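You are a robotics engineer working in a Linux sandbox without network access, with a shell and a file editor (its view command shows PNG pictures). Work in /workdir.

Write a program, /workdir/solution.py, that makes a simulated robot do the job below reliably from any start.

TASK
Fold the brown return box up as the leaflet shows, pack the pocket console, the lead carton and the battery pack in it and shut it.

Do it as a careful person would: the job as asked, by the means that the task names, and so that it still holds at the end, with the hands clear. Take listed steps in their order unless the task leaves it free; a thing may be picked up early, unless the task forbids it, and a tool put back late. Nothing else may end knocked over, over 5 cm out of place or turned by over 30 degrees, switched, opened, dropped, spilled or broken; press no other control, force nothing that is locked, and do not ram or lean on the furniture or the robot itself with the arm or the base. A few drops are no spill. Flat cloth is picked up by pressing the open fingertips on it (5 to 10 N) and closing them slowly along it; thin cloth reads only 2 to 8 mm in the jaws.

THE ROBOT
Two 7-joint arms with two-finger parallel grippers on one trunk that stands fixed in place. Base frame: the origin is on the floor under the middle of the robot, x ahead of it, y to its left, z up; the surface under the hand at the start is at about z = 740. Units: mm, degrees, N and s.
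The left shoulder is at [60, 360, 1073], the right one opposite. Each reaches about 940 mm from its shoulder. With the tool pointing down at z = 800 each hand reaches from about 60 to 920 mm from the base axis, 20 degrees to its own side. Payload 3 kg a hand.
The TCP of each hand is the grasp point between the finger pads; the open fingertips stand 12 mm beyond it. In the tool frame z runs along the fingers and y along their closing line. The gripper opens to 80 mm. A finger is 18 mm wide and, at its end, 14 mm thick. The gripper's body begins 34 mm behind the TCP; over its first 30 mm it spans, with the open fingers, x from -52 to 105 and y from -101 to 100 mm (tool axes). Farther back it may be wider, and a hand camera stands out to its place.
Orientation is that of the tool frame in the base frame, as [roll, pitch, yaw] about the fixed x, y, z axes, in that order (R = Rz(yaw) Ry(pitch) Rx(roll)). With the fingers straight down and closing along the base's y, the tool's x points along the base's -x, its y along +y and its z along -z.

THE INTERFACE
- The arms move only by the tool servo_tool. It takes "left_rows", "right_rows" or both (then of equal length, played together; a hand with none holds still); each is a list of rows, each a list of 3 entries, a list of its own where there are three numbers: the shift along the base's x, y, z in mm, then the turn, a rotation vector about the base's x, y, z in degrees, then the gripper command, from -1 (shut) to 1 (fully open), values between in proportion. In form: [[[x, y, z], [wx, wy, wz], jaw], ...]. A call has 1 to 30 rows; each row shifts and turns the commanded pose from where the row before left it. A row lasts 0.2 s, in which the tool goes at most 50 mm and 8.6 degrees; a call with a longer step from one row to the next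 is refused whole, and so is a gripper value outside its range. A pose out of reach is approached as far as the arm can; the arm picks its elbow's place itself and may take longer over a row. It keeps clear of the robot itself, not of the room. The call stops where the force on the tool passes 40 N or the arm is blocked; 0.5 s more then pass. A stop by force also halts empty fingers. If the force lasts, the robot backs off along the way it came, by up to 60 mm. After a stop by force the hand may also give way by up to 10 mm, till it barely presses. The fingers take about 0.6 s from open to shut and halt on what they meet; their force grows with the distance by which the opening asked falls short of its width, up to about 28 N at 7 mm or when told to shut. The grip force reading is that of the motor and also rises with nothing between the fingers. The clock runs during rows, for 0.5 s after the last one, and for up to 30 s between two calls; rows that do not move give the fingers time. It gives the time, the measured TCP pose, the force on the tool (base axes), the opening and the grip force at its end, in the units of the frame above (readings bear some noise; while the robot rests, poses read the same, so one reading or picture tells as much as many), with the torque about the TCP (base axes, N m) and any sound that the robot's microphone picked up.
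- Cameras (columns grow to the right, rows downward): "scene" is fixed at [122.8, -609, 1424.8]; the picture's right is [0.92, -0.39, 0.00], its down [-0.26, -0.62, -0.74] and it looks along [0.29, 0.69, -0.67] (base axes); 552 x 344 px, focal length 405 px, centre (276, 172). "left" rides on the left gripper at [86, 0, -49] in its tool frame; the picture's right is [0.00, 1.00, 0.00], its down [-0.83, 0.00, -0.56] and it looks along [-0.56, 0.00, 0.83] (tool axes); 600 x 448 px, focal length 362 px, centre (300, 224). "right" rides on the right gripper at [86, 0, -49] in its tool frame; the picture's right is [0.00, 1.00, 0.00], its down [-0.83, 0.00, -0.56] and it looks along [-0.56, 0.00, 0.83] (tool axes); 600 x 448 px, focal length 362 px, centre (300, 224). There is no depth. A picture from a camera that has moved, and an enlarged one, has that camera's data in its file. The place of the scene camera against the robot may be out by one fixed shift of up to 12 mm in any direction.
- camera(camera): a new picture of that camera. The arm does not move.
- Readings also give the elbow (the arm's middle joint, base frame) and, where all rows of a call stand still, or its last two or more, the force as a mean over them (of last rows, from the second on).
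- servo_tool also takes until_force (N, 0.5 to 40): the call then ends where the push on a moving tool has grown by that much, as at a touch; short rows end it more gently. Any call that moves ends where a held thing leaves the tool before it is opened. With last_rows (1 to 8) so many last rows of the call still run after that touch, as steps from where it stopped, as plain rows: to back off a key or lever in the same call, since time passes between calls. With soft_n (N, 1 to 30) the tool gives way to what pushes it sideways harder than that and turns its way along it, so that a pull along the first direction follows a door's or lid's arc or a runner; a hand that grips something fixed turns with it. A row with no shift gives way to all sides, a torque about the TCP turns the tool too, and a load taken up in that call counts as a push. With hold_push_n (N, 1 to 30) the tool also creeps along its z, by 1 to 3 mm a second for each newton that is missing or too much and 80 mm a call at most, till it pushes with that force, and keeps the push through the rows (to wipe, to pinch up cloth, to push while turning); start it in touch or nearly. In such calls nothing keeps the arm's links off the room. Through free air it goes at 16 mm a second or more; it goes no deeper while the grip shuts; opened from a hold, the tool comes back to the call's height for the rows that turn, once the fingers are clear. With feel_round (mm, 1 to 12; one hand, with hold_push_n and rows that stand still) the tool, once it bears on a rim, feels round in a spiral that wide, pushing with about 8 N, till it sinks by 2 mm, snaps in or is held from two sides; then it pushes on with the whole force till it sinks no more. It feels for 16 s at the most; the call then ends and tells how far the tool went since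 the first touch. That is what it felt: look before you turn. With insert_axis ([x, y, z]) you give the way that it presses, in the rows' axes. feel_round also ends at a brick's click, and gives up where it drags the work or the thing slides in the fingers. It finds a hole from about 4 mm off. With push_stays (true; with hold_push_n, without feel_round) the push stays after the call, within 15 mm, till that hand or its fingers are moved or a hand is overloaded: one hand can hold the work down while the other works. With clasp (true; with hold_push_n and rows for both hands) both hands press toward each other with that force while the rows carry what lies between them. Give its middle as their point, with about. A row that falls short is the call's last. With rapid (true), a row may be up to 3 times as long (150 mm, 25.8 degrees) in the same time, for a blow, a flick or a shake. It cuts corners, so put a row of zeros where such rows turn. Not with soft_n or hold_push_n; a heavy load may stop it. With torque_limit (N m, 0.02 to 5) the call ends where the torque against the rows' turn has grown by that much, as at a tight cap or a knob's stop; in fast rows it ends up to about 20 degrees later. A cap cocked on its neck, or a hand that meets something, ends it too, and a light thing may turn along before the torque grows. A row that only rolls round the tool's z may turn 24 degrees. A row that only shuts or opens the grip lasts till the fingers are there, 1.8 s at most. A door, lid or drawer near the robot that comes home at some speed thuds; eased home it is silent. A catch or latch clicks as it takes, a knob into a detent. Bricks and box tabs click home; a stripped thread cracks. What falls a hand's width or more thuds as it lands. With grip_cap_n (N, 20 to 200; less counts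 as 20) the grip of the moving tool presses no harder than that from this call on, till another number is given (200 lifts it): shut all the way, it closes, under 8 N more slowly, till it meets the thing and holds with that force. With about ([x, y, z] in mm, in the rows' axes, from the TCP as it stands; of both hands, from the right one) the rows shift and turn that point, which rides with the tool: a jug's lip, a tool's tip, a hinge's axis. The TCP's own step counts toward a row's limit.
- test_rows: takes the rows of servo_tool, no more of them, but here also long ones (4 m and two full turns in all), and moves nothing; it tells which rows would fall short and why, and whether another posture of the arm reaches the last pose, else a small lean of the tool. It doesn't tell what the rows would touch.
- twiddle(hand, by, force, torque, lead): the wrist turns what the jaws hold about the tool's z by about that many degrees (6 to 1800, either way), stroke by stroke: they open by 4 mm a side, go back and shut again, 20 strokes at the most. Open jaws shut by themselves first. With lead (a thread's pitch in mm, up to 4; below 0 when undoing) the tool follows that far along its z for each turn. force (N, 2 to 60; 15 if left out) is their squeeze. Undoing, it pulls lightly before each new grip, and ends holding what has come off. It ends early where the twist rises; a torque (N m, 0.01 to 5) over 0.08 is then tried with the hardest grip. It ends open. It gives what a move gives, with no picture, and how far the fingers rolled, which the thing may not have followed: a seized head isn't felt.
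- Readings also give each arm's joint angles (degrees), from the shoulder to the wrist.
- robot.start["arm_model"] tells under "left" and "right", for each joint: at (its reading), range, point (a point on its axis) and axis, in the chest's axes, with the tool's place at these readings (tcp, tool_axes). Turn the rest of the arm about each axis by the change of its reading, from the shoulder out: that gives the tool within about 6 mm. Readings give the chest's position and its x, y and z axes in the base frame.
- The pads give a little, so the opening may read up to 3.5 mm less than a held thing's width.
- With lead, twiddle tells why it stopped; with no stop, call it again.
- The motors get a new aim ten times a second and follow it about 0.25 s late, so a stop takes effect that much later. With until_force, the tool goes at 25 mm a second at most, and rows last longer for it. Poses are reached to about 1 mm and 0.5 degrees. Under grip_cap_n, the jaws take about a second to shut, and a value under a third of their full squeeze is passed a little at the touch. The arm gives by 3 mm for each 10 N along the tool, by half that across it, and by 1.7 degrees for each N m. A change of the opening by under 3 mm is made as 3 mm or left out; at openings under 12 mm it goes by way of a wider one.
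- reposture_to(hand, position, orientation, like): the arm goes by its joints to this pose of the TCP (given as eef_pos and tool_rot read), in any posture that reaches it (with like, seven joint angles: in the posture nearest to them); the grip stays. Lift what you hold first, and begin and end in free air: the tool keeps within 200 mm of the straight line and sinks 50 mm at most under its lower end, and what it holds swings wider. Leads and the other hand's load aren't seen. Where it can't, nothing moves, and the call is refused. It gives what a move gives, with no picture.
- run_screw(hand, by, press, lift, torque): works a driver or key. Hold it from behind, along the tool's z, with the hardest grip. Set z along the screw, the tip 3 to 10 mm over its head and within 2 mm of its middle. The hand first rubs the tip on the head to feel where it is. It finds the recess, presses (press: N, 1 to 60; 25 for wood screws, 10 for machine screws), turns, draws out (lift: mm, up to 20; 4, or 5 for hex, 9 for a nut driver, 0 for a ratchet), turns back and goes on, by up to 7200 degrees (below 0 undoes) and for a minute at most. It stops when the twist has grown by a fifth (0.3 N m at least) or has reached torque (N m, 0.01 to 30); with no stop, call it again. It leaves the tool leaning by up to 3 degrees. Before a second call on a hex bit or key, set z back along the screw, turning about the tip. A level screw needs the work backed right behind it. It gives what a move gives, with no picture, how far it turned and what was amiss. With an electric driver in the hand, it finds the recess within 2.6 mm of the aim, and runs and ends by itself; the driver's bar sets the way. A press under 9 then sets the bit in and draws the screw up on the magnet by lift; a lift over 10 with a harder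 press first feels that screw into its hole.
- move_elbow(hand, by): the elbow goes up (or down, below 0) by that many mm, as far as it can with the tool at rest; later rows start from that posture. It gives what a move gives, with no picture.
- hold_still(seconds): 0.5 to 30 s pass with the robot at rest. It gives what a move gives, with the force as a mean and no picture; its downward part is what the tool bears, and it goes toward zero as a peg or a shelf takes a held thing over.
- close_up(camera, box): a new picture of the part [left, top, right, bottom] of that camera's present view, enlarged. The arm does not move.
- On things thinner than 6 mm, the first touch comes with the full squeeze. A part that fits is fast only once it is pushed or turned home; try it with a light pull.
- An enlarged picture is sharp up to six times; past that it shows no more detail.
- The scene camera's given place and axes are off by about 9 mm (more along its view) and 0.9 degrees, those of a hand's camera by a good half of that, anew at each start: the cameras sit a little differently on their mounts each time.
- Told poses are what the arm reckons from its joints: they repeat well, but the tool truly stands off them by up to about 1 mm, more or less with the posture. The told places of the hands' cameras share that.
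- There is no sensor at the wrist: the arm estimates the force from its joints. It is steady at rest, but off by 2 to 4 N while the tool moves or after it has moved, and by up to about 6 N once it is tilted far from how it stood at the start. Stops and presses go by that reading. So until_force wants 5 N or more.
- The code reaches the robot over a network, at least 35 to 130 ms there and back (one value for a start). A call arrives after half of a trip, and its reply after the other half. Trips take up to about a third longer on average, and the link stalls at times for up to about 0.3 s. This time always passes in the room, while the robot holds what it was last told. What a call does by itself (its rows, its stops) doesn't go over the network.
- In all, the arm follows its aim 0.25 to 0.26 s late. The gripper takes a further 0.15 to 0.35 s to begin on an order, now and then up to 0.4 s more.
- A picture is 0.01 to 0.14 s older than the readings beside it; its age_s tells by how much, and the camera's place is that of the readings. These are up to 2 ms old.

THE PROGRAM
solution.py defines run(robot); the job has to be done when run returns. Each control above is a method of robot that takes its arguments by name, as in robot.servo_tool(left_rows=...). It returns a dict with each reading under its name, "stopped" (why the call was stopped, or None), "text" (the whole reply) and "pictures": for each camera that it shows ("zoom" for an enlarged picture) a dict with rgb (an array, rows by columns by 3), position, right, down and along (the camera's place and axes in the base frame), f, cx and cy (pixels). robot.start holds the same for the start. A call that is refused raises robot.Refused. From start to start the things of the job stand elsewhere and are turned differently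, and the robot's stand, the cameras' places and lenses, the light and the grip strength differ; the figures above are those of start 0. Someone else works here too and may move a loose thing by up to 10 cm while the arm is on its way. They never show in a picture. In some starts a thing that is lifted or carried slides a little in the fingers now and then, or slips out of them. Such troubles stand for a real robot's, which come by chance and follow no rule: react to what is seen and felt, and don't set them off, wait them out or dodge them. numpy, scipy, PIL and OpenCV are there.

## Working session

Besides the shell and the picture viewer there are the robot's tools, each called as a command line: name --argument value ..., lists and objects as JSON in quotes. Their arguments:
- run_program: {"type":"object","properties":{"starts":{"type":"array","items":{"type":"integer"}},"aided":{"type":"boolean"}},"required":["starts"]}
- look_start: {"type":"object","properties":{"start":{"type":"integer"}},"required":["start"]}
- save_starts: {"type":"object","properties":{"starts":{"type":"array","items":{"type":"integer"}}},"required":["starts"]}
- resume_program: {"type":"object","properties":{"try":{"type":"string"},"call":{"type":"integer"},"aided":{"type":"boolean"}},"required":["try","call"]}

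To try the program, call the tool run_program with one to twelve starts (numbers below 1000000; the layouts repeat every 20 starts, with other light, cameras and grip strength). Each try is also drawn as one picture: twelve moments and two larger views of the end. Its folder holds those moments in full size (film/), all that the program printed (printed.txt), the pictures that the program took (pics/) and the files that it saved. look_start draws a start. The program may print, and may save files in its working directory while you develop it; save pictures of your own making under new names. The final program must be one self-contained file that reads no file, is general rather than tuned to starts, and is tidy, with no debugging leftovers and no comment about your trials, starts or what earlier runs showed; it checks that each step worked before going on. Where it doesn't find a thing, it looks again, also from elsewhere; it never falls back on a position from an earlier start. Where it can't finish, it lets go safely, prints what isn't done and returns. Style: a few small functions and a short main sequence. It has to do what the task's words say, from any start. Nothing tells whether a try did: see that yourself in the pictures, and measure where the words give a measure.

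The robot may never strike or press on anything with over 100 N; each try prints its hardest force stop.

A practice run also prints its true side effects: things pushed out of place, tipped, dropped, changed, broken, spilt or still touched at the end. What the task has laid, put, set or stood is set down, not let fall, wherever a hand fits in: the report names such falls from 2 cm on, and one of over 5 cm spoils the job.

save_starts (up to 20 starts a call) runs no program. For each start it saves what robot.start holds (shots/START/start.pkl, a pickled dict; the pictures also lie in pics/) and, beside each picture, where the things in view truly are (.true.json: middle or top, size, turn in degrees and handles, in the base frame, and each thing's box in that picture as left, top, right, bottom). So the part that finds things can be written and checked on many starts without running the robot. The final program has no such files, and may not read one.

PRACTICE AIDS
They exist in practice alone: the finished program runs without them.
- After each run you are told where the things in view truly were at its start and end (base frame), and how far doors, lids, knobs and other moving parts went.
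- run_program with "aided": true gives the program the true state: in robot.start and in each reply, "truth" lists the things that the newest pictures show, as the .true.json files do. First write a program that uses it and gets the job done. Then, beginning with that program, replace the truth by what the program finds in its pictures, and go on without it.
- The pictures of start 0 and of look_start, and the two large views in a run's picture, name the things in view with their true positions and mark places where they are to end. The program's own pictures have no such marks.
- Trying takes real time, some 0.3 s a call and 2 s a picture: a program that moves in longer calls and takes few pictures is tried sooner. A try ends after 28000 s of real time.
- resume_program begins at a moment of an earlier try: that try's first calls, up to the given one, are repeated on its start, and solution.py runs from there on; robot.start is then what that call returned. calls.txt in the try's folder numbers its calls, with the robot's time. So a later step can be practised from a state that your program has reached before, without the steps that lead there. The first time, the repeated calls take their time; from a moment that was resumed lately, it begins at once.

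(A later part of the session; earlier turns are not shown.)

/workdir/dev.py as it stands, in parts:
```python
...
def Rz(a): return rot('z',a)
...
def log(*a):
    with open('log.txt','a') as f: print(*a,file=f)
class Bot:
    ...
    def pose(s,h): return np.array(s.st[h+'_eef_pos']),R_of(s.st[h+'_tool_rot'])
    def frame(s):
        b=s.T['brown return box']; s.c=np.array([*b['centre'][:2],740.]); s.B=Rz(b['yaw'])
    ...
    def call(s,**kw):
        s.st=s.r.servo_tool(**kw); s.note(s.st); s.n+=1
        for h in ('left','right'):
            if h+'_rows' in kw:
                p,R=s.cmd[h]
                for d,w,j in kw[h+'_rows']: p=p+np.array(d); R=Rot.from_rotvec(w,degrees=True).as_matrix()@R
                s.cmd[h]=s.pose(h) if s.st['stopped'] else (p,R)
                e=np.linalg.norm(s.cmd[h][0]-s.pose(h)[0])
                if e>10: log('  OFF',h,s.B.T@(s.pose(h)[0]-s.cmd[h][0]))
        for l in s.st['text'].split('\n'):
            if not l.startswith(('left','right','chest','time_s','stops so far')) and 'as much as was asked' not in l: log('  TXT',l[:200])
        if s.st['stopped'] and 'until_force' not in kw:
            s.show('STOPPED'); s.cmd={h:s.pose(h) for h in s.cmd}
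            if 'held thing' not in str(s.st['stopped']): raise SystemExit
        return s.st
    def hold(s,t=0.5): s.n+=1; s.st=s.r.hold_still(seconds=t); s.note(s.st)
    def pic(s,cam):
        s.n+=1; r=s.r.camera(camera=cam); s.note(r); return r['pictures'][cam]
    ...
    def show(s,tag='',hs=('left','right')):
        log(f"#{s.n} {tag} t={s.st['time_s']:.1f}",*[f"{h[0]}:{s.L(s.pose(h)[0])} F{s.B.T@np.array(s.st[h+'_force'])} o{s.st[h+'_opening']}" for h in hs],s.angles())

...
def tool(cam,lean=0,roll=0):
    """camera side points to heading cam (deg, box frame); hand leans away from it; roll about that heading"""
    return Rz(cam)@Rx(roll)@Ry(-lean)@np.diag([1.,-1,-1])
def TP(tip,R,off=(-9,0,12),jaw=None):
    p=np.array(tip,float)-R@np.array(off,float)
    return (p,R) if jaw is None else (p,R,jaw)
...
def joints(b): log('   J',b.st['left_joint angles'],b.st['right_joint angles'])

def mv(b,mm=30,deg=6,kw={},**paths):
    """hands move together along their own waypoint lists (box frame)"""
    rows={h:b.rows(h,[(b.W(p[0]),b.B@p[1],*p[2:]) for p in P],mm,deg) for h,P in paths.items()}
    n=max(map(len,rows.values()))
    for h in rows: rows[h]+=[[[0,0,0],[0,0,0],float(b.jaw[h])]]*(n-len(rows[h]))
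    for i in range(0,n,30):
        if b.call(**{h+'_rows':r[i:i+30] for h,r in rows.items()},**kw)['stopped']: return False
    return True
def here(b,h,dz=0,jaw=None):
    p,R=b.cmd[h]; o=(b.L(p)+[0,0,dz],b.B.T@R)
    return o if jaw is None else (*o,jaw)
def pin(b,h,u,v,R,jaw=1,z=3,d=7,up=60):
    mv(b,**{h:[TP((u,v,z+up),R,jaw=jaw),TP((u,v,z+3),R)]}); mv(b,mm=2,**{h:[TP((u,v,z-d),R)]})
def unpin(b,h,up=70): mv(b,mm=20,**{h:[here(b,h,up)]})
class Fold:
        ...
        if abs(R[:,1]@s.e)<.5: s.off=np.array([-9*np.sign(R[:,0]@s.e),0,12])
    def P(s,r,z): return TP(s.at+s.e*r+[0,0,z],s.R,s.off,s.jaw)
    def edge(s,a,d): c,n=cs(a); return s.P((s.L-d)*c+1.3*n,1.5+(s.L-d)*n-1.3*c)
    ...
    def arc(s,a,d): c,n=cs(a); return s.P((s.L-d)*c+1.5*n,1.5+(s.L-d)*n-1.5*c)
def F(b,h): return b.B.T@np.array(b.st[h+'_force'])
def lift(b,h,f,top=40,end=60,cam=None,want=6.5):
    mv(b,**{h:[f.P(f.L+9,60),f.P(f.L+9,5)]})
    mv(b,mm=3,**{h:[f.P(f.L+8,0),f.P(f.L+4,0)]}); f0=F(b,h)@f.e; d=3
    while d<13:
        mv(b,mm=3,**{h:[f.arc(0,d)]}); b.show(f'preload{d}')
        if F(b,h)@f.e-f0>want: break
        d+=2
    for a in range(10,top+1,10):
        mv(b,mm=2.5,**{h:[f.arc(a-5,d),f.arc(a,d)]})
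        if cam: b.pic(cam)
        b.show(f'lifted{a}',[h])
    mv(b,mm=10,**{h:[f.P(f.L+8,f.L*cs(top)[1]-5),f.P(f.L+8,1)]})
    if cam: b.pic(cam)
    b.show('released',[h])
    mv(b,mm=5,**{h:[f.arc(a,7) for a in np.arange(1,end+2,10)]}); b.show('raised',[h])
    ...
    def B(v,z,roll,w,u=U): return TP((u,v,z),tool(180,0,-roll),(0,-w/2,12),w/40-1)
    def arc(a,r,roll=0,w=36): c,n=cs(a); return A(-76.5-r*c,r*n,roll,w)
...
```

```bash
cd /workdir; python3 - <<'E'
s=open('dev.py').read()
s=s.replace("    def P(s,r,z): return TP(s.at","    def pad(s):\n        s.R=Rot.from_rotvec(np.cross([0,0,1],s.e)*2.5,degrees=True).as_matrix()@s.R; s.off[1]=np.sign(s.R[:,1]@s.e)*40; s.jaw=1; return s\n    def P(s,r,z): return TP(s.at")
s=s.replace("mv(b,mm=3,**{h:[f.arc(0,d)]}); b.show(f'preload{d}')\n        if F(b,h)@f.e-f0>want: break\n        d+=2","mv(b,mm=3,**{h:[f.P(f.L-d,-.5)]})\n        if F(b,h)@f.e-f0>want: break\n        d+=2\n    b.show(f'preload{d} {f0:.1f}')")
open('dev.py','w').write(s)
E
cat > solution.py <<'E'
import sys; sys.path.insert(0,'/workdir')
from dev import *
RL=tool(-90,30); RR=tool(90,30)
def run(robot):
    b=Bot(robot); b.pic('scene'); b.frame(); b.show('start')
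    mv(b,left=[TP((-35,330,150),tool(180),jaw=-1)])
    pin(b,'right',28,195,RR,d=8,up=130); b.show('pinned')
    f=Fold((-35,270.5),90,43,tool(180))
    lift(b,'left',f,cam='scene')
    for a,r in ((70,8),(80,14),(90,20),(100,20),(110,20)):
        f.R=tool(180,0,r); mv(b,mm=5,deg=3,left=[f.arc(a,7)])
    mv(b,mm=15,left=[f.P(40,50),f.P(60,120)]); b.pic('scene'); b.show('flap rest')
    unpin(b,'right',20); b.pic('scene'); b.frame(); pin(b,'right',-20,180,RR,d=8,up=20); b.show('pinned')
    fR=Fold((91.5,215),0,45,RL).pad(); fL=Fold((-91.5,195),180,45,RR)
    mv(b,left=[TP((130,330,150),RL),fR.P(60,100)])
    lift(b,'left',fR,cam='scene'); mv(b,mm=15,left=[fR.P(60,40),fR.P(60,110)]); unpin(b,'right',100)
    b.pic('scene'); b.frame(); b.show('far rest')
    mv(b,right=[fL.P(55,100)]); pin(b,'left',0,215,RL,up=80); b.show('pinned')
    lift(b,'right',fL,cam='scene'); mv(b,mm=15,right=[fL.P(60,40),fL.P(60,60)]); unpin(b,'left',100)
    b.pic('scene'); b.frame(); b.show('near rest')
    fR=Fold((91.5,212),0,45,tool(180,25),gap=20); fL=Fold((-91.5,200),180,45,RR)
    mv(b,left=[fR.P(60,100),fR.P(56,10)],right=[fL.P(60,60),fL.P(56,8)])
    for A in (np.arange(15,61,15),np.arange(70,121,10),np.arange(130,151,10)):
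        mv(b,mm=6,left=[fR.arc(a,10) for a in A],right=[fL.arc(a,10) for a in A]); b.pic('scene'); b.show(f'sq{A[-1]}')
    b.hold(6); b.pic('scene'); b.show('held')
    A=np.arange(140,69,-10); mv(b,mm=10,left=[fR.arc(a,9) for a in A],right=[fL.arc(a,9) for a in A])
    mv(b,left=[fR.P(30,110)],right=[fL.P(30,110)]); b.pic('scene'); b.pic('left'); b.pic('right'); b.show('rest'); joints(b)
E
```

```text
(no output)
```

resume_program --try "runs/036_start5" --call 192 --aided true

```text
start 5: the program ran to its end; ended at 419 s after 93 calls; force stops 0; side effects: none; picture: runs/037_start5/film.png
truly, at the start (base frame, mm): brown return box middle [469.0, 63.0, 741.0], turned -12.0 degrees; pocket console middle [431.0, -269.0, 757.0], turned -72.0 degrees; brown return box inside top [469.0, 65.0, 743.0], turned -12.0 degrees; lead carton middle [518.0, -245.0, 758.0], turned -79.0 degrees; battery pack middle [600.0, -223.0, 756.0], turned -69.0 degrees; order board middle [508.0, -248.0, 744.0], turned -75.0 degrees; brown return box front wall middle [448.0, -37.0, 741.0], turned to -0.0 degrees (shut 90.0, open 0.0); brown return box back wall middle [491.0, 163.0, 741.0], turned to -0.0 degrees (shut 90.0, open 0.0); brown return box right side middle [589.0, 38.0, 741.0], turned to 0.0 degrees (shut 90.0, open 0.0); brown return box wall top middle [442.0, -65.0, 741.0], turned to -0.0 degrees (shut 90.0, open 0.0); brown return box left side middle [350.0, 89.0, 741.0], turned to 0.0 degrees (shut 90.0, open 0.0); brown return box right front ear middle [567.0, -62.0, 741.0], turned to -0.0 degrees (shut 90.0, open 0.0); brown return box right back ear middle [610.0, 137.0, 741.0], turned to 0.0 degrees (shut 90.0, open 0.0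); brown return box inner wall middle [436.0, -93.0, 741.0], turned to -0.0 degrees (shut 90.0, open 0.0); brown return box left front ear middle [328.0, -11.0, 741.0], turned to -0.0 degrees (shut 90.0, open 0.0); brown return box left back ear middle [371.0, 188.0, 741.0], turned to 0.0 degrees (shut 90.0, open 0.0)
truly, at the end (base frame, mm): brown return box middle [385.0, 18.0, 742.0], turned -2.0 degrees; pocket console middle [431.0, -269.0, 757.0], turned -72.0 degrees; lead carton middle [518.0, -245.0, 758.0], turned -79.0 degrees; battery pack middle [600.0, -223.0, 756.0], turned -69.0 degrees; brown return box left lid wing middle [279.0, 224.0, 742.0], turned to 0.1 degrees (shut 90.0, open 0.0); brown return box left back ear middle [318.0, 98.0, 767.0], turned to 80.3 degrees (shut 90.0, open 0.0); brown return box lid middle [390.0, 217.0, 741.0], turned to 0.0 degrees (shut 90.0, open 0.0); brown return box lid flap middle [393.0, 310.0, 742.0], turned to 0.0 degrees (shut 90.0, open 0.0); brown return box back wall middle [388.0, 120.0, 742.0], turned to -0.0 degrees (shut 90.0, open 0.0); brown return box right lid wing middle [502.0, 217.0, 742.0], turned to 0.2 degrees (shut 90.0, open 0.0); brown return box right back ear middle [455.0, 95.0, 767.0], turned to 78.4 degrees (shut 90.0, open 0.0); box leaflet middle [797.0, 230.0, 873.0], turned -75.0 degrees; brown return box wall top middle [383.0, -55.0, 793.0], turned to 84.4 degrees (shut 90.0, open 0.0); brown return box inner wall middle [383.0, -52.0, 768.0], turned to 94.8 degrees (shut 90.0, open 0.0); brown return box right side middle [481.0, 15.0, 767.0], turned to 89.9 degrees (shut 90.0, open 0.0)
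truly, parts that move: brown return box front wall turns from 90 (shut) to 0 (open) degrees: -0 at the start, -0 to 89.6 on the way, 89.5 at the end; brown return box back wall turns from 90 (shut) to 0 (open) degrees: -0 at the start, -0.2 to -0 on the way, -0 at the end; brown return box right side turns from 90 (shut) to 0 (open) degrees: 0 at the start, 0 to 89.9 on the way, 89.9 at the end; brown return box wall top turns from 90 (shut) to 0 (open) degrees: -0 at the start, -0 to 85.4 on the way, 84.4 at the end; brown return box left side turns from 90 (shut) to 0 (open) degrees: 0 at the start, 0 to 89.9 on the way, 89.9 at the end; brown return box right front ear turns from 90 (shut) to 0 (open) degrees: -0 at the start, -0 to -0 on the way, -0 at the end; brown return box right back ear turns from 90 (shut) to 0 (open) degrees: 0 at the start, 0 to 78.4 on the way, 78.4 at the end; brown return box inner wall turns from 90 (shut) to 0 (open) degrees: -0 at the start, -0 to 95.3 on the way, 94.8 at the end
```

```bash
cd /workdir; ./l2 200; ./pm 3 3 .8
```

```text
/workdir/runs/037_start5
#1 start t=296.8 l:[132.1 329.5 215.1] F[-0.7  0.3 -0.8] o0.0 r:[ -0.3 -73.5 140.1] F[-0.6  1.1  0.5] o39.5 | [380.0, 21.0, 742.0] y0.0 t0
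#4 pinned t=308.2 l:[-43.3 329.5 162.5] F[-0.4  1.9 -0.2] o0.0 r:[ 28.4 197.1  16.8] F[-0.5 -2.  15.9] o79.5 | [380.0, 21.0, 742.0] y0.0 t0
  OFF left [  0.7  -5.8 125.8]
  OFF left [  0.5  -0.9 130. ]
  OFF left [  0.5   6.1 130.5]
  OFF left [  0.5   8.1 130.5]
  OFF left [  0.5  10.1 130.5]
  OFF left [  0.5  12.1 130.5]
  OFF left [  0.5  14.1 130.5]
#11 preload13 1.2 t=315.5 l:[-43.5 330.6 142. ] F[0.5 1.2 0. ] o0.0 r:[ 28.5 197.1  16.8] F[-0.3 -2.  16. ] o79.5 | [380.0, 21.0, 742.0] y0.0 t0
  OFF left [ -0.1  16.3 127.2]
#13 lifted10 t=316.9 l:[-44.1 330.6 144.4] F[-0.3  0.9 -0.6] o0.0 | [380.0, 21.0, 742.0] y0.0 t0
  OFF left [  0.   17.4 122. ]
#15 lifted20 t=318.6 l:[-44.  330.6 144.4] F[-0.4  0.8 -0.6] o0.0 | [380.0, 21.0, 742.0] y0.0 t0
  OFF left [  0.   19.3 117.2]
#17 lifted30 t=320.2 l:[-44.  330.5 144.4] F[-0.2  0.7 -0.6] o0.0 | [380.0, 21.0, 742.0] y0.0 t0
  OFF left [  0.   22.2 112.8]
#19 lifted40 t=321.8 l:[-44.  330.6 144.4] F[-0.3  0.9 -0.5] o0.0 | [380.0, 21.0, 742.0] y0.0 t0
  OFF left [  0.1  22.2 127.8]
#21 released t=323.6 l:[-43.9 357.7 140.8] F[-0.1  0.2  0. ] o0.0 | [380.0, 21.0, 742.0] y0.0 t0
  OFF left [ 0. 52. 97.]
#22 raised t=324.7 l:[-44.  355.3 141.3] F[-0.5  1.   0.1] o0.0 | [380.0, 21.0, 742.0] y0.0 t0
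  OFF left [ 0.  55.5 96.5]
  OFF left [ 0.  60.7 96.4]
  OFF left [ 0.  66.1 97.3]
  OFF left [ 0.  72.4 97.6]
  OFF left [ 0.  78.5 99. ]
  OFF left [ 0.  79.  98.5]
#29 flap rest t=332.3 l:[-44.  426.8 225. ] F[ 0.3  0.8 -0.4] o0.0 r:[ 28.5 197.1  16.8] F[-0.2 -2.1 15.8] o79.5 | [380.0, 21.0, 742.0] y0.0 t0
#33 pinned t=336.8 l:[-44.  426.7 224.7] F[0.2 0.7 0.8] o0.0 r:[-19.6 181.4  16.9] F[-2.6 -0.2 16.2] o79.5 | [380.0, 21.0, 742.0] y0.0 t0
  OFF left [ 0.4 79.  98.3]
  OFF left [ 0.4 78.9 97.9]
  OFF left [ 0.9 78.9 98.1]
  OFF left [ 0.5 79.4 98.3]
  OFF left [ 0.5 79.3 98. ]
  OFF left [ 0.3 79.2 98.1]
  OFF left [ 0.6 79.3 98.4]
  OFF left [ 0.1 78.9 97.4]
#41 preload13 1.1 t=349.2 l:[ 86.3 292.1 113.5] F[0.2 0.5 0.2] o79.8 r:[-19.6 181.5  16.9] F[-2.   0.3 15.5] o79.5 | [380.0, 21.0, 742.0] y0.0 t0
  OFF left [ 0.5 78.9 97.6]
#43 lifted10 t=350.7 l:[ 84.5 292.1 119.8] F[ 0.6 -0.1 -1.1] o79.8 | [380.0, 21.0, 742.0] y0.0 t0
  OFF left [ 1.  78.9 98.1]
#45 lifted20 t=352.3 l:[ 83.8 292.1 125.8] F[ 0.2 -0.3 -0.2] o79.8 | [380.0, 21.0, 742.0] y0.0 t0
  OFF left [ 0.5 79.1 97.4]
#47 lifted30 t=353.9 l:[ 81.2 292.3 130.2] F[0.5 0.9 0. ] o79.8 | [380.0, 21.0, 742.0] y0.0 t0
  OFF left [ 0.4 79.4 97.5]
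#49 lifted40 t=355.6 l:[ 78.1 292.6 135. ] F[ 0.1  0.8 -0.8] o79.8 | [380.0, 21.0, 742.0] y0.0 t0
  OFF left [ 0.2 78.9 98.3]
#51 released t=357.6 l:[105.4 292.1 115.9] F[0.2 0.4 0.7] o79.8 | [380.0, 21.0, 742.0] y0.0 t0
  OFF left [ 0.4 78.4 98.4]
#52 raised t=361.4 l:[ 72.3 291.6 149. ] F[ 0.   0.7 -0.9] o79.8 | [380.0, 21.0, 742.0] y0.0 t0
  OFF left [ 0.6 79.3 97.9]
#55 far rest t=365.5 l:[112.9 292.2 224.4] F[ 0.   0.9 -1.1] o79.8 r:[-19.5 181.9 110.9] F[0.7 0.1 2.9] o79.5 | [380.0, 21.0, 742.0] y0.0 t0
  OFF left [ 0.6 78.9 98.1]
  OFF left [ 0.7 79.1 97.4]
#58 pinned t=371.3 l:[  0.7 292.3 108.3] F[-0.5 -0.5  0.2] o79.8 r:[-159.6  196.6  115.6] F[1.5 0.5 2.1] o0.0 | [380.0, 21.0, 742.0] y0.0 t0
#65 preload13 0.0 t=379.1 l:[  0.7 292.4 108.3] F[-1.1 -0.7 -0.1] o79.8 r:[-139.1  196.7   15.3] F[-1.5  1.   2.9] o0.0 | [384.0, 18.0, 742.0] y-1.0 t0
#67 lifted10 t=380.6 r:[-136.7  196.3   21.4] F[0.1 0.7 0.3] o0.0 | [385.0, 18.0, 742.0] y-2.0 t0
#69 lifted20 t=382.2 r:[-135.7  196.7   26.4] F[-0.5  0.7  1.3] o0.0 | [385.0, 18.0, 742.0] y-2.0 t0
#71 lifted30 t=384.0 r:[-133.7  196.6   31.6] F[0.9 1.1 2.6] o0.0 | [385.0, 18.0, 742.0] y-2.0 t0
#73 lifted40 t=385.6 r:[-130.6  196.5   36.4] F[0.6 1.  2.5] o0.0 | [385.0, 18.0, 742.0] y-2.0 t0
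#75 released t=387.6 r:[-158.7  196.7   15.9] F[0.5 0.9 1.9] o0.0 | [385.0, 18.0, 742.0] y-2.0 t0
#76 raised t=391.5 r:[-125.2  196.8   50.1] F[2.2 0.9 2.5] o0.0 | [385.0, 18.0, 742.0] y-2.0 t0
  OFF left [ 0.7 79.7 98.3]
#79 near rest t=395.0 l:[-14.6 295.6 209.2] F[-1.4  0.4  0. ] o79.8 r:[-176.9  193.2   75.8] F[-0.2  1.7  2.6] o0.0 | [385.0, 18.0, 742.0] y-2.0 t0
  OFF left [-1.3 79.5 98.5]
  OFF left [-0.8 80.  98.7]
#82 sq60 t=402.5 l:[122.7 292.  136.8] F[1.4 0.5 0.1] o20.4 r:[-123.8  201.6   47.4] F[ 0.6 -0.2  2.2] o0.0 | [385.0, 18.0, 742.0] y-2.0 t0
  OFF left [-1.3 79.3 98.3]
#84 sq120 t=405.8 l:[ 87.2 291.3 137.9] F[1.4 0.2 1.5] o20.4 r:[-89.1 201.9  48.1] F[0.7 1.9 2.7] o0.0 | [385.0, 18.0, 742.0] y-2.0 t0
  OFF left [-1.2 79.4 98.8]
#86 sq150 t=407.8 l:[ 74.  291.4 126.2] F[ 1.2 -0.6  0.6] o20.4 r:[-76.1 201.3  36.5] F[1.  0.7 4. ] o0.0 | [385.0, 18.0, 742.0] y-2.0 t0
#88 held t=414.6 l:[ 74.2 291.4 126.3] F[ 1.3 -0.4  0.6] o20.4 r:[-76.2 201.3  36.5] F[1.  0.8 3.9] o0.0 | [385.0, 18.0, 742.0] y-2.0 t0
  OFF left [-1.5 79.9 98.4]
  OFF left [-1.1 79.3 98.4]
#93 rest t=418.2 l:[133.6 291.3 215.5] F[0.7 0.1 0.3] o20.4 r:[-134.7  200.8  125.7] F[-0.4  0.6  1.6] o0.0 | [385.0, 18.0, 742.0] y-2.0 t0
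   J [71.3, 22.5, -61.9, 120.6, 1.4, 74.8, -0.9] [132.7, 47.9, -62.4, 121.7, 100.2, 38.9, 95.1]
```

```bash
cd /workdir; ls runs | tail -3; cat tmp/geo.py | head -60; python3 - <<'E'
import pickle
d=pickle.load(open('shots/5/start.pkl','rb'))
for h in ('left','right'):
    m=d['arm_model'][h]
    print(h,m if not isinstance(m,dict) else '')
    if isinstance(m,dict):
        for k,v in m.items():
            if isinstance(v,list) and v and isinstance(v[0],dict):
                for j in v: print('  ',j)
            else: print(k,v)
print({k:v for k,v in d['arm_model'].items() if k not in('left','right')})
for s in range(20):
    d=pickle.load(open(f'shots/{s}/start.pkl','rb')); print(s,d['chest position'],d['left_eef_pos'],d['right_eef_pos'],d['left_joint angles'],d['right_joint angles'])
E
```

```text
035_start5
036_start5
037_start5
import json,numpy as np,collections
acc=collections.defaultdict(list)
for s in range(20):
    T={}
    for c in ['scene','left','right']:
        for t in json.load(open(f'shots/{s}/pics/000_{c}.true.json'))['things']:
            T[t['name']]=t
    b=T['brown return box']; c=np.array(b['centre']); a=np.radians(b['yaw'])
    R=np.array([[np.cos(a),np.sin(a),0],[-np.sin(a),np.cos(a),0],[0,0,1]])
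    for n,t in T.items():
        if 'pivot' in t:
            acc[n+' pivot'].append(R@(np.array(t['pivot'])-c)); acc[n+' centre'].append(R@(np.array(t['centre'])-c))
            if 'handles' in t: acc[n+' handle'].append(R@(np.array(t['handles'][0])-c))
    if 'brown return box inside' in T: acc['inside'].append(R@(np.array(T['brown return box inside']['top'])-c))
for k in sorted(acc): print(k[17:] if len(k)>17 else k,len(acc[k]),np.mean(acc[k],0).round(1))
left 
at [26.56, -0.66, 8.95, 129.32, 0.13, 51.31, 35.46]
range [[-164.0, 164.0], [-99.0, 99.0], [-164.0, 164.0], [6.0, 174.0], [-164.0, 164.0], [-33.0, 179.0], [-209.0, 119.0]]
point [[60.0, 360.0, 0.0], [60.0, 360.0, 0.0], [56.8, 361.6, 316.0], [123.9, 313.7, 316.9], [410.1, 109.8, 141.4], [410.1, 109.8, 141.4], [481.8, 58.8, 34.5]]
axis [[0.0, 0.0, -1.0], [0.4472, 0.8944, 0.0], [0.0103, -0.0051, -0.9999], [0.5809, 0.814, 0.0018], [-0.6362, 0.4527, 0.6248], [0.5798, 0.8148, 0.0], [-0.0004, 0.0003, 1.0]]
slides [False, False, False, False, False, False, False]
tcp [481.9, 58.8, -65.5]
tool_axes [[-1.0, -0.0004, -0.0004], [-0.0004, 1.0, -0.0003], [0.0004, -0.0003, -1.0]]
right 
at [4.84, -22.5, 5.97, 156.28, 3.12, 46.26, 8.17]
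range [[-164.0, 164.0], [-99.0, 99.0], [-164.0, 164.0], [6.0, 174.0], [-164.0, 164.0], [-33.0, 179.0], [-209.0, 119.0]]
point [[60.0, -360.0, 0.0], [60.0, -360.0, 0.0], [-60.5, -370.2, 292.0], [14.3, -355.3, 323.3], [344.3, -303.3, 116.7], [344.3, -303.3, 116.7], [431.2, -290.9, 9.6]]
axis [[0.0, 0.0, 1.0], [-0.0844, 0.9964, 0.0], [-0.3813, -0.0323, 0.9239], [-0.1796, 0.9829, -0.0398], [0.7139, 0.1024, -0.6927], [-0.1425, 0.9898, -0.0005], [-0.0019, -0.0008, -1.0]]
slides [False, False, False, False, False, False, False]
tcp [431.0, -290.9, -90.4]
tool_axes [[-1.0, -0.0004, 0.0019], [-0.0005, 1.0, -0.0008], [-0.0019, -0.0008, -1.0]]
{}
0 [0.1, 0.0, 1073.0] [611.1, 205.3, 1076.8] [488.8, -233.8, 1056.1] [11.1, 4.1, 4.7, 112.6, -0.4, 63.4, 16.0] [8.2, -16.4, 7.8, 138.7, 2.6, 57.6, 14.3]
1 [0.1, -0.1, 1073.0] [407.5, 47.6, 1045.6] [506.1, -393.2, 1008.5] [34.9, -12.1, 6.8, 136.0, 1.7, 56.1, 40.6] [-4.0, -12.5, -0.2, 142.5, -0.1, 49.9, -4.1]
2 [0.2, -0.1, 1073.1] [502.3, 280.1, 984.2] [488.5, -201.5, 990.0] [5.9, -9.8, 4.4, 143.7, 1.0, 46.1, 9.5] [14.5, -9.1, 5.9, 142.0, 1.3, 47.2, 19.3]
3 [-0.0, 0.1, 1072.9] [546.3, 235.8, 1035.7] [630.0, -265.3, 1047.1] [8.7, -5.5, 5.6, 130.5, 0.7, 54.9, 13.8] [5.2, 6.4, 4.4, 114.2, -0.6, 59.5, 9.8]
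4 [-0.0, 0.0, 1073.0] [461.3, 338.1, 1063.8] [503.1, -103.0, 1044.9] [2.2, -25.0, 0.9, 145.4, 0.5, 59.7, 2.8] [25.2, -4.5, 4.8, 127.8, 0.5, 56.6, 29.6]
5 [-0.0, -0.0, 1073.0] [481.8, 59.1, 1007.4] [430.9, -290.8, 982.7] [26.6, -0.7, 9.0, 129.3, 0.1, 51.3, 35.5] [4.8, -22.5, 6.0, 156.3, 3.1, 46.3, 8.2]
6 [0.1, 0.1, 1073.0] [657.3, 28.5, 977.4] [447.8, -398.4, 1079.1] [25.4, 28.6, 4.4, 92.4, -2.4, 59.1, 30.5] [-5.6, -28.2, -0.1, 145.7, -0.1, 62.5, -5.6]
7 [-0.0, 0.1, 1073.0] [575.0, 331.3, 1081.3] [591.7, -221.1, 1006.7] [-0.4, -5.8, 3.5, 123.8, 0.4, 62.1, 3.0] [10.1, 4.4, 4.6, 123.0, -0.5, 52.5, 15.0]
8 [-0.1, 0.0, 1073.0] [539.7, 239.1, 1018.2] [547.6, -180.0, 1044.6] [8.5, -5.4, 5.6, 133.1, 0.7, 52.2, 13.7] [15.5, -3.1, 4.7, 126.3, 0.3, 56.8, 20.0]
9 [-0.1, 0.1, 1073.0] [502.3, 182.2, 1056.9] [622.8, -308.1, 988.9] [15.9, -11.2, 5.8, 133.4, 1.3, 57.8, 20.9] [5.0, 8.3, 0.2, 120.8, -0.1, 50.9, 5.3]
10 [-0.1, -0.2, 1072.9] [406.3, 61.1, 1073.6] [477.7, -419.2, 1011.6] [31.8, -15.6, 8.5, 135.2, 2.6, 60.3, 38.7] [-9.4, -17.2, 1.3, 146.6, 0.5, 50.6, -8.5]
11 [-0.1, 0.1, 1072.9] [552.1, 302.5, 1043.8] [544.1, -170.0, 1024.4] [3.2, -7.1, 3.4, 131.0, 0.5, 56.0, 6.3] [17.1, -1.7, 4.3, 127.9, 0.2, 53.9, 21.3]
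12 [-0.1, 0.2, 1073.1] [580.9, 130.0, 1028.5] [580.6, -386.1, 986.0] [19.4, 6.1, 4.5, 117.5, -0.6, 56.4, 24.3] [-2.9, 1.7, 0.1, 129.9, 0.0, 48.4, -2.9]
13 [-0.0, 0.0, 1073.0] [519.8, 243.1, 977.4] [518.8, -211.7, 1077.2] [7.9, -4.9, 6.4, 139.5, 0.8, 45.3, 13.7] [11.1, -11.4, 6.5, 130.5, 1.3, 61.0, 16.5]
14 [0.1, 0.1, 1073.1] [673.7, 48.1, 1058.3] [463.2, -349.5, 1055.6] [20.6, 26.0, 8.0, 84.6, -3.7, 69.7, 29.1] [0.5, -24.3, 0.9, 146.1, 0.5, 58.2, 1.1]
15 [-0.1, -0.0, 1073.2] [621.6, 231.2, 987.5] [616.7, -316.2, 990.0] [7.9, 10.2, 5.2, 118.4, -1.2, 51.5, 13.8] [4.5, 7.1, -0.1, 122.2, 0.0, 50.7, 4.4]
16 [0.1, -0.0, 1073.2] [647.4, 241.3, 984.9] [618.4, -280.7, 1029.5] [7.1, 14.0, 4.6, 113.5, -1.4, 52.6, 12.4] [5.7, 5.2, 2.5, 118.4, -0.3, 56.5, 8.3]
17 [0.1, 0.1, 1073.0] [482.6, 45.3, 973.0] [460.9, -383.0, 1039.7] [29.2, 3.8, 7.5, 129.5, -0.7, 46.8, 37.1] [-3.5, -23.4, 0.2, 147.9, 0.1, 55.6, -3.3]
18 [0.1, -0.1, 1073.1] [550.6, 215.3, 1045.8] [637.2, -225.4, 1064.7] [11.4, -4.5, 5.0, 127.8, 0.5, 56.8, 16.2] [8.7, 8.0, 4.6, 109.4, -0.8, 62.6, 13.7]
19 [-0.1, 0.0, 1073.0] [575.4, 247.4, 1079.8] [504.2, -232.1, 1003.6] [5.3, -3.7, 6.9, 121.6, 0.5, 62.2, 12.0] [10.4, -9.5, 5.6, 140.1, 1.2, 49.4, 15.2]
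```

```bash
cd /workdir; python3 - <<'E'
s=open('dev.py').read()
s=s.replace("if e>10: log('  OFF',h,s.B.T@(s.pose(h)[0]-s.cmd[h][0]))","if e>12: log('  OFF',h,s.B.T@(s.pose(h)[0]-s.cmd[h][0]),s.st['text']); raise SystemExit")
open('dev.py','w').write(s)
s=open('solution.py').read()
s=s.replace("    mv(b,left=[TP((-35,330,150),tool(180),jaw=-1)])\n","""    R=tool(180)
    mv(b,right=[TP((0,-73,40),R,(0,0,0),0)]); mv(b,right=[here(b,'right',0,-1)]); b.c=np.array([425.,0,740]); b.B=Rz(0)
    mv(b,mm=10,deg=2,right=[TP((0,-73,40),R,(0,0,0))]); mv(b,right=[here(b,'right',0,0)]); mv(b,right=[here(b,'right',100)])
    b.pic('scene'); b.frame(); b.show('dragged')
    mv(b,left=[TP((-35,330,150),tool(180),jaw=-1)])
""")
open('solution.py','w').write(s)
E
```

```text
(no output)
```

resume_program --try "runs/036_start5" --call 192 --aided true

```text
start 5: the program ran to its end; ended at 431 s after 93 calls; force stops 0; side effects: none; picture: runs/038_start5/film.png
truly, at the start (base frame, mm): brown return box middle [469.0, 63.0, 741.0], turned -12.0 degrees; pocket console middle [431.0, -269.0, 757.0], turned -72.0 degrees; brown return box inside top [469.0, 65.0, 743.0], turned -12.0 degrees; lead carton middle [518.0, -245.0, 758.0], turned -79.0 degrees; battery pack middle [600.0, -223.0, 756.0], turned -69.0 degrees; order board middle [508.0, -248.0, 744.0], turned -75.0 degrees; brown return box front wall middle [448.0, -37.0, 741.0], turned to -0.0 degrees (shut 90.0, open 0.0); brown return box back wall middle [491.0, 163.0, 741.0], turned to -0.0 degrees (shut 90.0, open 0.0); brown return box right side middle [589.0, 38.0, 741.0], turned to 0.0 degrees (shut 90.0, open 0.0); brown return box wall top middle [442.0, -65.0, 741.0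], turned to -0.0 degrees (shut 90.0, open 0.0); brown return box left side middle [350.0, 89.0, 741.0], turned to 0.0 degrees (shut 90.0, open 0.0); brown return box right front ear middle [567.0, -62.0, 741.0], turned to -0.0 degrees (shut 90.0, open 0.0); brown return box right back ear middle [610.0, 137.0, 741.0], turned to 0.0 degrees (shut 90.0, open 0.0); brown return box inner wall middle [436.0, -93.0, 741.0], turned to -0.0 degrees (shut 90.0, open 0.0); brown return box left front ear middle [328.0, -11.0, 741.0], turned to -0.0 degrees (shut 90.0, open 0.0); brown return box left back ear middle [371.0, 188.0, 741.0], turned to 0.0 degrees (shut 90.0, open 0.0)
truly, at the end (base frame, mm): brown return box middle [431.0, 0.0, 742.0], turned -1.0 degrees; brown return box right lid wing middle [545.0, 201.0, 742.0], turned to 1.7 degrees (shut 90.0, open 0.0); brown return box left lid wing middle [324.0, 204.0, 750.0], turned to 26.7 degrees (shut 90.0, open 0.0); brown return box lid middle [434.0, 200.0, 741.0], turned to 0.0 degrees (shut 90.0, open 0.0); brown return box lid flap middle [435.0, 284.0, 758.0], turned to 52.9 degrees (shut 90.0, open 0.0); brown return box right back ear middle [501.0, 78.0, 767.0], turned to 78.4 degrees (shut 90.0, open 0.0); brown return box back wall middle [432.0, 103.0, 742.0], turned to -0.0 degrees (shut 90.0, open 0.0); box leaflet middle [797.0, 230.0, 873.0], turned -75.0 degrees
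truly, parts that move: brown return box front wall turns from 90 (shut) to 0 (open) degrees: -0 at the start, -0 to 89.6 on the way, 89.5 at the end; brown return box back wall turns from 90 (shut) to 0 (open) degrees: -0 at the start, -0 to -0 on the way, -0 at the end; brown return box right side turns from 90 (shut) to 0 (open) degrees: 0 at the start, 0 to 89.9 on the way, 89.9 at the end; brown return box wall top turns from 90 (shut) to 0 (open) degrees: -0 at the start, -0 to 84.6 on the way, 83.8 at the end; brown return box left side turns from 90 (shut) to 0 (open) degrees: 0 at the start, 0 to 89.9 on the way, 89.9 at the end; brown return box right front ear turns from 90 (shut) to 0 (open) degrees: -0 at the start, -0 to -0 on the way, -0 at the end; brown return box right back ear turns from 90 (shut) to 0 (open) degrees: 0 at the start, 0 to 78.4 on the way, 78.4 at the end; brown return box inner wall turns from 90 (shut) to 0 (open) degrees: -0 at the start, -0 to 95.9 on the way, 95.3 at the end
```

```bash
cd /workdir; ./l2 200; ./pm 3 3 .8
```

```text
/workdir/runs/038_start5
#1 start t=296.8 l:[132.1 329.5 215.1] F[-0.7  0.3 -0.8] o0.0 r:[ -0.3 -73.5 140.1] F[-0.6  1.1  0.5] o39.5 | [380.0, 21.0, 742.0] y0.0 t0
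#7 dragged t=304.7 l:[ 87.1 349.6 215.1] F[-1.1  1.6 -1.2] o0.0 r:[ -0.7 -74.1 140.1] F[-0.3 -0.2  2.4] o39.5 | [425.0, 1.0, 742.0] y0.0 t0
#10 pinned t=317.4 l:[-43.4 329.6 162.3] F[ 0.4  1.8 -0.8] o0.0 r:[ 29.7 196.5  17. ] F[-1.5 -0.8 14.2] o79.8 | [425.0, 1.0, 742.0] y0.0 t0
#13 preload3 0.8 t=322.5 l:[-43.4 326.1  12.6] F[-0.6  7.5  2.9] o0.0 r:[ 29.8 196.4  17. ] F[-1.7 -1.3 14.4] o79.8 | [426.0, 1.0, 742.0] y0.0 t0
#15 lifted10 t=324.0 l:[-43.6 325.2  18.6] F[-1.9  5.6 -2.6] o0.0 fl=8 | [426.0, 0.0, 742.0] y0.0 t0
#17 lifted20 t=325.6 l:[-43.9 323.9  24.5] F[ 0.2  7.6 -3.7] o0.0 fl=16 | [426.0, 0.0, 742.0] y0.0 t0
#19 lifted30 t=327.2 l:[-43.6 321.5  31.1] F[ 0.8  6.2 -3.9] o0.0 fl=25 | [426.0, 0.0, 742.0] y0.0 t0
#21 lifted40 t=328.8 l:[-43.7 317.7  37.8] F[ 0.3  7.4 -2.3] o0.0 fl=35 | [427.0, 0.0, 742.0] y0.0 t0
#23 released t=330.7 l:[-43.8 335.9  12.7] F[0.1 0.4 0.6] o0.0 fl=12 | [427.0, 0.0, 742.0] y0.0 t0
#24 raised t=334.5 l:[-43.6 303.2  44. ] F[-0.3  3.6 -2.8] o0.0 fl=62 | [427.0, 0.0, 742.0] y0.0 t0
#31 flap rest t=344.8 l:[-43.5 348.2 127.9] F[ 0.1  0.1 -1.5] o0.0 r:[ 30.1 195.7  17.3] F[ 0.2 -2.3 13.7] o79.8 fl=53 | [427.0, 0.0, 742.0] y0.0 t0
#35 pinned t=349.4 l:[-45.3 349.  127.6] F[ 0.   0.2 -1.6] o0.0 r:[-18.5 181.3  17.1] F[-2.3 -2.3 17. ] o79.8 fl=53 | [427.0, 0.0, 742.0] y0.0 t0
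#42 preload9 2.5 t=361.2 l:[ 92.7 213.6  17.3] F[11.2  2.   0. ] o80.1 r:[-19.  181.5  17.1] F[-3.3 -2.1 17.5] o79.8 fl=53 | [427.0, 0.0, 742.0] y1.0 t0
#44 lifted10 t=362.6 l:[ 91.7 214.   22.7] F[10.1  0.3 -2.9] o80.1 wR=7 fl=53 | [426.0, 1.0, 742.0] y1.0 t0
#46 lifted20 t=364.2 l:[ 90.3 214.3  29. ] F[ 8.2  3.  -3.3] o80.1 wR=16 fl=53 | [426.0, 1.0, 742.0] y1.0 t0
#48 lifted30 t=365.9 l:[ 85.6 212.9  33.6] F[ 5.1  0.9 -7.1] o80.1 fl=53 | [426.0, 1.0, 742.0] y1.0 t0
#50 lifted40 t=367.5 l:[ 83.3 213.1  38.3] F[ 9.7 -0.4 -9.8] o80.1 fl=53 | [426.0, 2.0, 742.0] y1.0 t0
#52 released t=369.5 l:[105.3 212.7  17.9] F[-0.7  0.8  0.2] o79.8 fl=53 | [426.0, 2.0, 742.0] y1.0 t0
#53 raised t=373.4 l:[ 78.4 213.9  47.6] F[ 18.7   0.8 -16.5] o80.1 wR=2 fl=53 | [424.0, 4.0, 742.0] y1.0 t0
#56 far rest t=377.5 l:[117.5 209.6 126.6] F[-1.   1.1 -1.2] o80.1 r:[-15.1 180.5 110.3] F[2.  0.7 2.1] o79.5 wR=2 fl=53 | [426.0, 1.0, 742.0] y1.0 t0
#59 pinned t=383.4 l:[  0.7 212.9  17.7] F[-3.6 -0.3 23.2] o79.8 r:[-159.6  195.3  115.6] F[1.  1.4 1.2] o0.0 wR=2 fl=53 | [426.0, 1.0, 742.0] y1.0 t0
#65 preload9 -0.7 t=391.2 l:[  1.6 212.8  17.9] F[-0.3 -0.3 22.2] o79.8 r:[-145.6  196.1   15.3] F[-6.5 -0.6  2.3] o0.0 wR=2 fl=53 | [427.0, 1.0, 742.0] y1.0 t0
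#67 lifted10 t=392.6 r:[-145.   195.9   21. ] F[-6.  -1.2 -0.8] o0.0 wL=8 wR=2 fl=53 | [427.0, 1.0, 742.0] y1.0 t0
#69 lifted20 t=394.2 r:[-143.3  196.    25.8] F[-6.1  0.1  0.4] o0.0 wL=14 wR=2 fl=53 | [427.0, 1.0, 742.0] y1.0 t0
#71 lifted30 t=395.9 r:[-140.8  195.8   32.9] F[-7.1  0.7  1.2] o0.0 wL=25 wR=2 fl=53 | [427.0, 1.0, 742.0] y1.0 t0
#73 lifted40 t=397.5 r:[-137.8  195.8   38.8] F[-5.8 -0.4  1.9] o0.0 wL=34 wR=2 fl=53 | [427.0, 1.0, 742.0] y1.0 t0
#75 released t=399.5 r:[-158.3  195.6   17. ] F[0.2 0.3 1.3] o0.0 wL=12 wR=2 fl=53 | [427.0, 1.0, 742.0] y1.0 t0
#76 raised t=403.3 r:[-126.   195.5   49.8] F[-2.   2.1 -0.8] o0.0 wL=60 wR=2 fl=53 | [427.0, 1.0, 742.0] y1.0 t0
#79 near rest t=406.8 l:[ -0.5 212.8 110.7] F[-0.9  0.8 -2.1] o80.1 r:[-165.9  195.7   75.7] F[1.1 1.7 2.3] o0.0 wL=27 wR=2 fl=53 | [427.0, 1.0, 742.0] y1.0 t0
#82 sq60 t=414.3 l:[124.5 211.6  38.4] F[ 1.  -0.3  0.3] o20.2 r:[-123.5  199.7   46.6] F[ 2.1 -0.   1.9] o0.0 wL=27 wR=2 fl=53 | [431.0, 0.0, 742.0] y-1.0 t0
#84 sq120 t=417.5 l:[ 89.8 211.9  40.5] F[0.9 0.2 1.4] o20.2 r:[-88.  200.3  48.1] F[ 0.9 -0.7  2.8] o0.0 wL=27 wR=2 fl=53 | [431.0, 0.0, 742.0] y-1.0 t0
#86 sq150 t=419.5 l:[ 76.9 211.9  28.3] F[ 0.8 -0.3  1.4] o20.2 r:[-74.9 199.8  35.5] F[2.1 2.2 1.8] o0.0 wL=27 wR=2 fl=53 | [431.0, 0.0, 742.0] y-1.0 t0
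#88 held t=426.3 l:[ 76.8 211.9  28.5] F[ 0.5 -0.4  1.5] o20.2 r:[-75.1 199.7  35.7] F[1.9 2.3 1.8] o0.0 wL=27 wR=2 fl=53 | [431.0, 0.0, 742.0] y-1.0 t0
#93 rest t=430.0 l:[136.  212.1 118.2] F[ 1.5 -0.1 -1.4] o20.2 r:[-134.6  199.7  125.8] F[1.2 0.9 1.3] o0.0 wL=27 wR=2 fl=53 | [431.0, 0.0, 742.0] y-1.0 t0
   J [-39.5, 45.3, 59.1, 112.2, -31.2, 71.7, 37.5] [81.9, 24.3, -10.0, 124.1, 77.7, 13.0, 88.5]
```

```bash
cd /workdir; cat > solution.py <<'E'
import sys; sys.path.insert(0,'/workdir')
from dev import *
RL=tool(-90,30); RR=tool(90,30)
def run(robot):
    b=Bot(robot); b.pic('scene'); b.frame(); b.show('start')
    b.cmd['right']=(b.cmd['right'][0]-[0,0,5],b.cmd['right'][1])
    unpin(b,'right',20); b.pic('scene'); b.frame(); pin(b,'right',-60,185,RR,d=8,up=20); b.show('pinned')
    fR=Fold((91.5,215),0,45,RL).pad(); fL=Fold((-91.5,195),180,45,RR)
    mv(b,left=[TP((130,330,150),RL),fR.P(60,100)])
    lift(b,'left',fR,cam='scene'); b.show('both'); mv(b,mm=15,left=[fR.P(60,40),fR.P(60,110)]); unpin(b,'right',100)
    b.pic('scene'); b.frame(); b.show('far rest')
    mv(b,right=[fL.P(55,100)]); pin(b,'left',0,215,RL,up=80); b.show('pinned')
    lift(b,'right',fL,cam='scene'); mv(b,mm=15,right=[fL.P(60,40),fL.P(60,60)]); unpin(b,'left',100)
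    b.pic('scene'); b.frame(); b.show('near rest')
    fR=Fold((91.5,212),0,45,tool(180,25),gap=20); fL=Fold((-91.5,200),180,45,RR)
    mv(b,left=[fR.P(60,100),fR.P(56,10)],right=[fL.P(60,60),fL.P(56,8)])
    for A in (np.arange(15,61,15),np.arange(70,121,10),np.arange(130,151,10)):
        mv(b,mm=6,left=[fR.arc(a,10) for a in A],right=[fL.arc(a,10) for a in A]); b.pic('scene'); b.show(f'sq{A[-1]}')
    b.hold(6); b.pic('scene'); b.show('held')
    A=np.arange(140,69,-10); mv(b,mm=10,left=[fR.arc(a,9) for a in A],right=[fL.arc(a,9) for a in A])
    mv(b,left=[fR.P(30,110)],right=[fL.P(30,110)]); b.pic('scene'); b.pic('left'); b.pic('right'); b.show('rest'); joints(b)
    mv(b,right=[TP((-100,-50,200),RR)]); mv(b,left=[TP((20,260,170),tool(180),jaw=1)]); mv(b,right=[TP((0,-80,170),tool(90,100))]); b.pic('right'); joints(b)
    log(b.st['left_eef_pos'],b.st['left_tool_rot'])
E
```

```text
(no output)
```

resume_program --try "runs/038_start5" --call 223 --aided true

```text
start 5: the program ran to its end; ended at 438 s after 67 calls; force stops 0; side effects: none; picture: runs/039_start5/film.png
truly, at the start (base frame, mm): brown return box middle [469.0, 63.0, 741.0], turned -12.0 degrees; pocket console middle [431.0, -269.0, 757.0], turned -72.0 degrees; brown return box inside top [469.0, 65.0, 743.0], turned -12.0 degrees; lead carton middle [518.0, -245.0, 758.0], turned -79.0 degrees; battery pack middle [600.0, -223.0, 756.0], turned -69.0 degrees; order board middle [508.0, -248.0, 744.0], turned -75.0 degrees; brown return box front wall middle [448.0, -37.0, 741.0], turned to -0.0 degrees (shut 90.0, open 0.0); brown return box back wall middle [491.0, 163.0, 741.0], turned to -0.0 degrees (shut 90.0, open 0.0); brown return box right side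 middle [589.0, 38.0, 741.0], turned to 0.0 degrees (shut 90.0, open 0.0); brown return box wall top middle [442.0, -65.0, 741.0], turned to -0.0 degrees (shut 90.0, open 0.0); brown return box left side middle [350.0, 89.0, 741.0], turned to 0.0 degrees (shut 90.0, open 0.0); brown return box right front ear middle [567.0, -62.0, 741.0], turned to -0.0 degrees (shut 90.0, open 0.0); brown return box right back ear middle [610.0, 137.0, 741.0], turned to 0.0 degrees (shut 90.0, open 0.0); brown return box inner wall middle [436.0, -93.0, 741.0], turned to -0.0 degrees (shut 90.0, open 0.0); brown return box left front ear middle [328.0, -11.0, 741.0], turned to -0.0 degrees (shut 90.0, open 0.0); brown return box left back ear middle [371.0, 188.0, 741.0], turned to 0.0 degrees (shut 90.0, open 0.0)
truly, at the end (base frame, mm): brown return box middle [376.0, -10.0, 742.0], turned 6.0 degrees; brown return box inside top [376.0, -9.0, 743.0], turned 6.0 degrees; brown return box inner wall middle [384.0, -80.0, 768.0], turned to 95.3 degrees (shut 90.0, open 0.0); brown return box right side middle [472.0, 0.0, 767.0], turned to 89.9 degrees (shut 90.0, open 0.0); brown return box right lid wing middle [463.0, 203.0, 750.0], turned to 26.7 degrees (shut 90.0, open 0.0); brown return box lid flap middle [346.0, 271.0, 758.0], turned to 52.8 degrees (shut 90.0, open 0.0); brown return box lid middle [355.0, 188.0, 741.0], turned to 0.0 degrees (shut 90.0, open 0.0); brown return box left side middle [280.0, -21.0, 767.0], turned to 89.9 degrees (shut 90.0, open 0.0); brown return box right back ear middle [436.0, 75.0, 767.0], turned to 78.4 degrees (shut 90.0, open 0.0); brown return box left back ear middle [300.0, 60.0, 767.0], turned to 80.3 degrees (shut 90.0,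 open 0.0); brown return box left lid wing middle [258.0, 180.0, 760.0], turned to 74.1 degrees (shut 90.0, open 0.0); brown return box back wall middle [365.0, 91.0, 741.0], turned to -0.0 degrees (shut 90.0, open 0.0); box leaflet middle [797.0, 230.0, 873.0], turned -75.0 degrees
truly, parts that move: brown return box front wall turns from 90 (shut) to 0 (open) degrees: -0 at the start, -0 to 89.6 on the way, 89.5 at the end; brown return box back wall turns from 90 (shut) to 0 (open) degrees: -0 at the start, -0 to 0.1 on the way, -0 at the end; brown return box right side turns from 90 (shut) to 0 (open) degrees: 0 at the start, 0 to 89.9 on the way, 89.9 at the end; brown return box wall top turns from 90 (shut) to 0 (open) degrees: -0 at the start, -0 to 84.6 on the way, 83.8 at the end; brown return box left side turns from 90 (shut) to 0 (open) degrees: 0 at the start, 0 to 89.9 on the way, 89.9 at the end; brown return box right front ear turns from 90 (shut) to 0 (open) degrees: -0 at the start, -0 to -0 on the way, -0 at the end; brown return box right back ear turns from 90 (shut) to 0 (open) degrees: 0 at the start, 0 to 78.4 on the way, 78.4 at the end; brown return box inner wall turns from 90 (shut) to 0 (open) degrees: -0 at the start, -0 to 95.9 on the way, 95.3 at the end
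```

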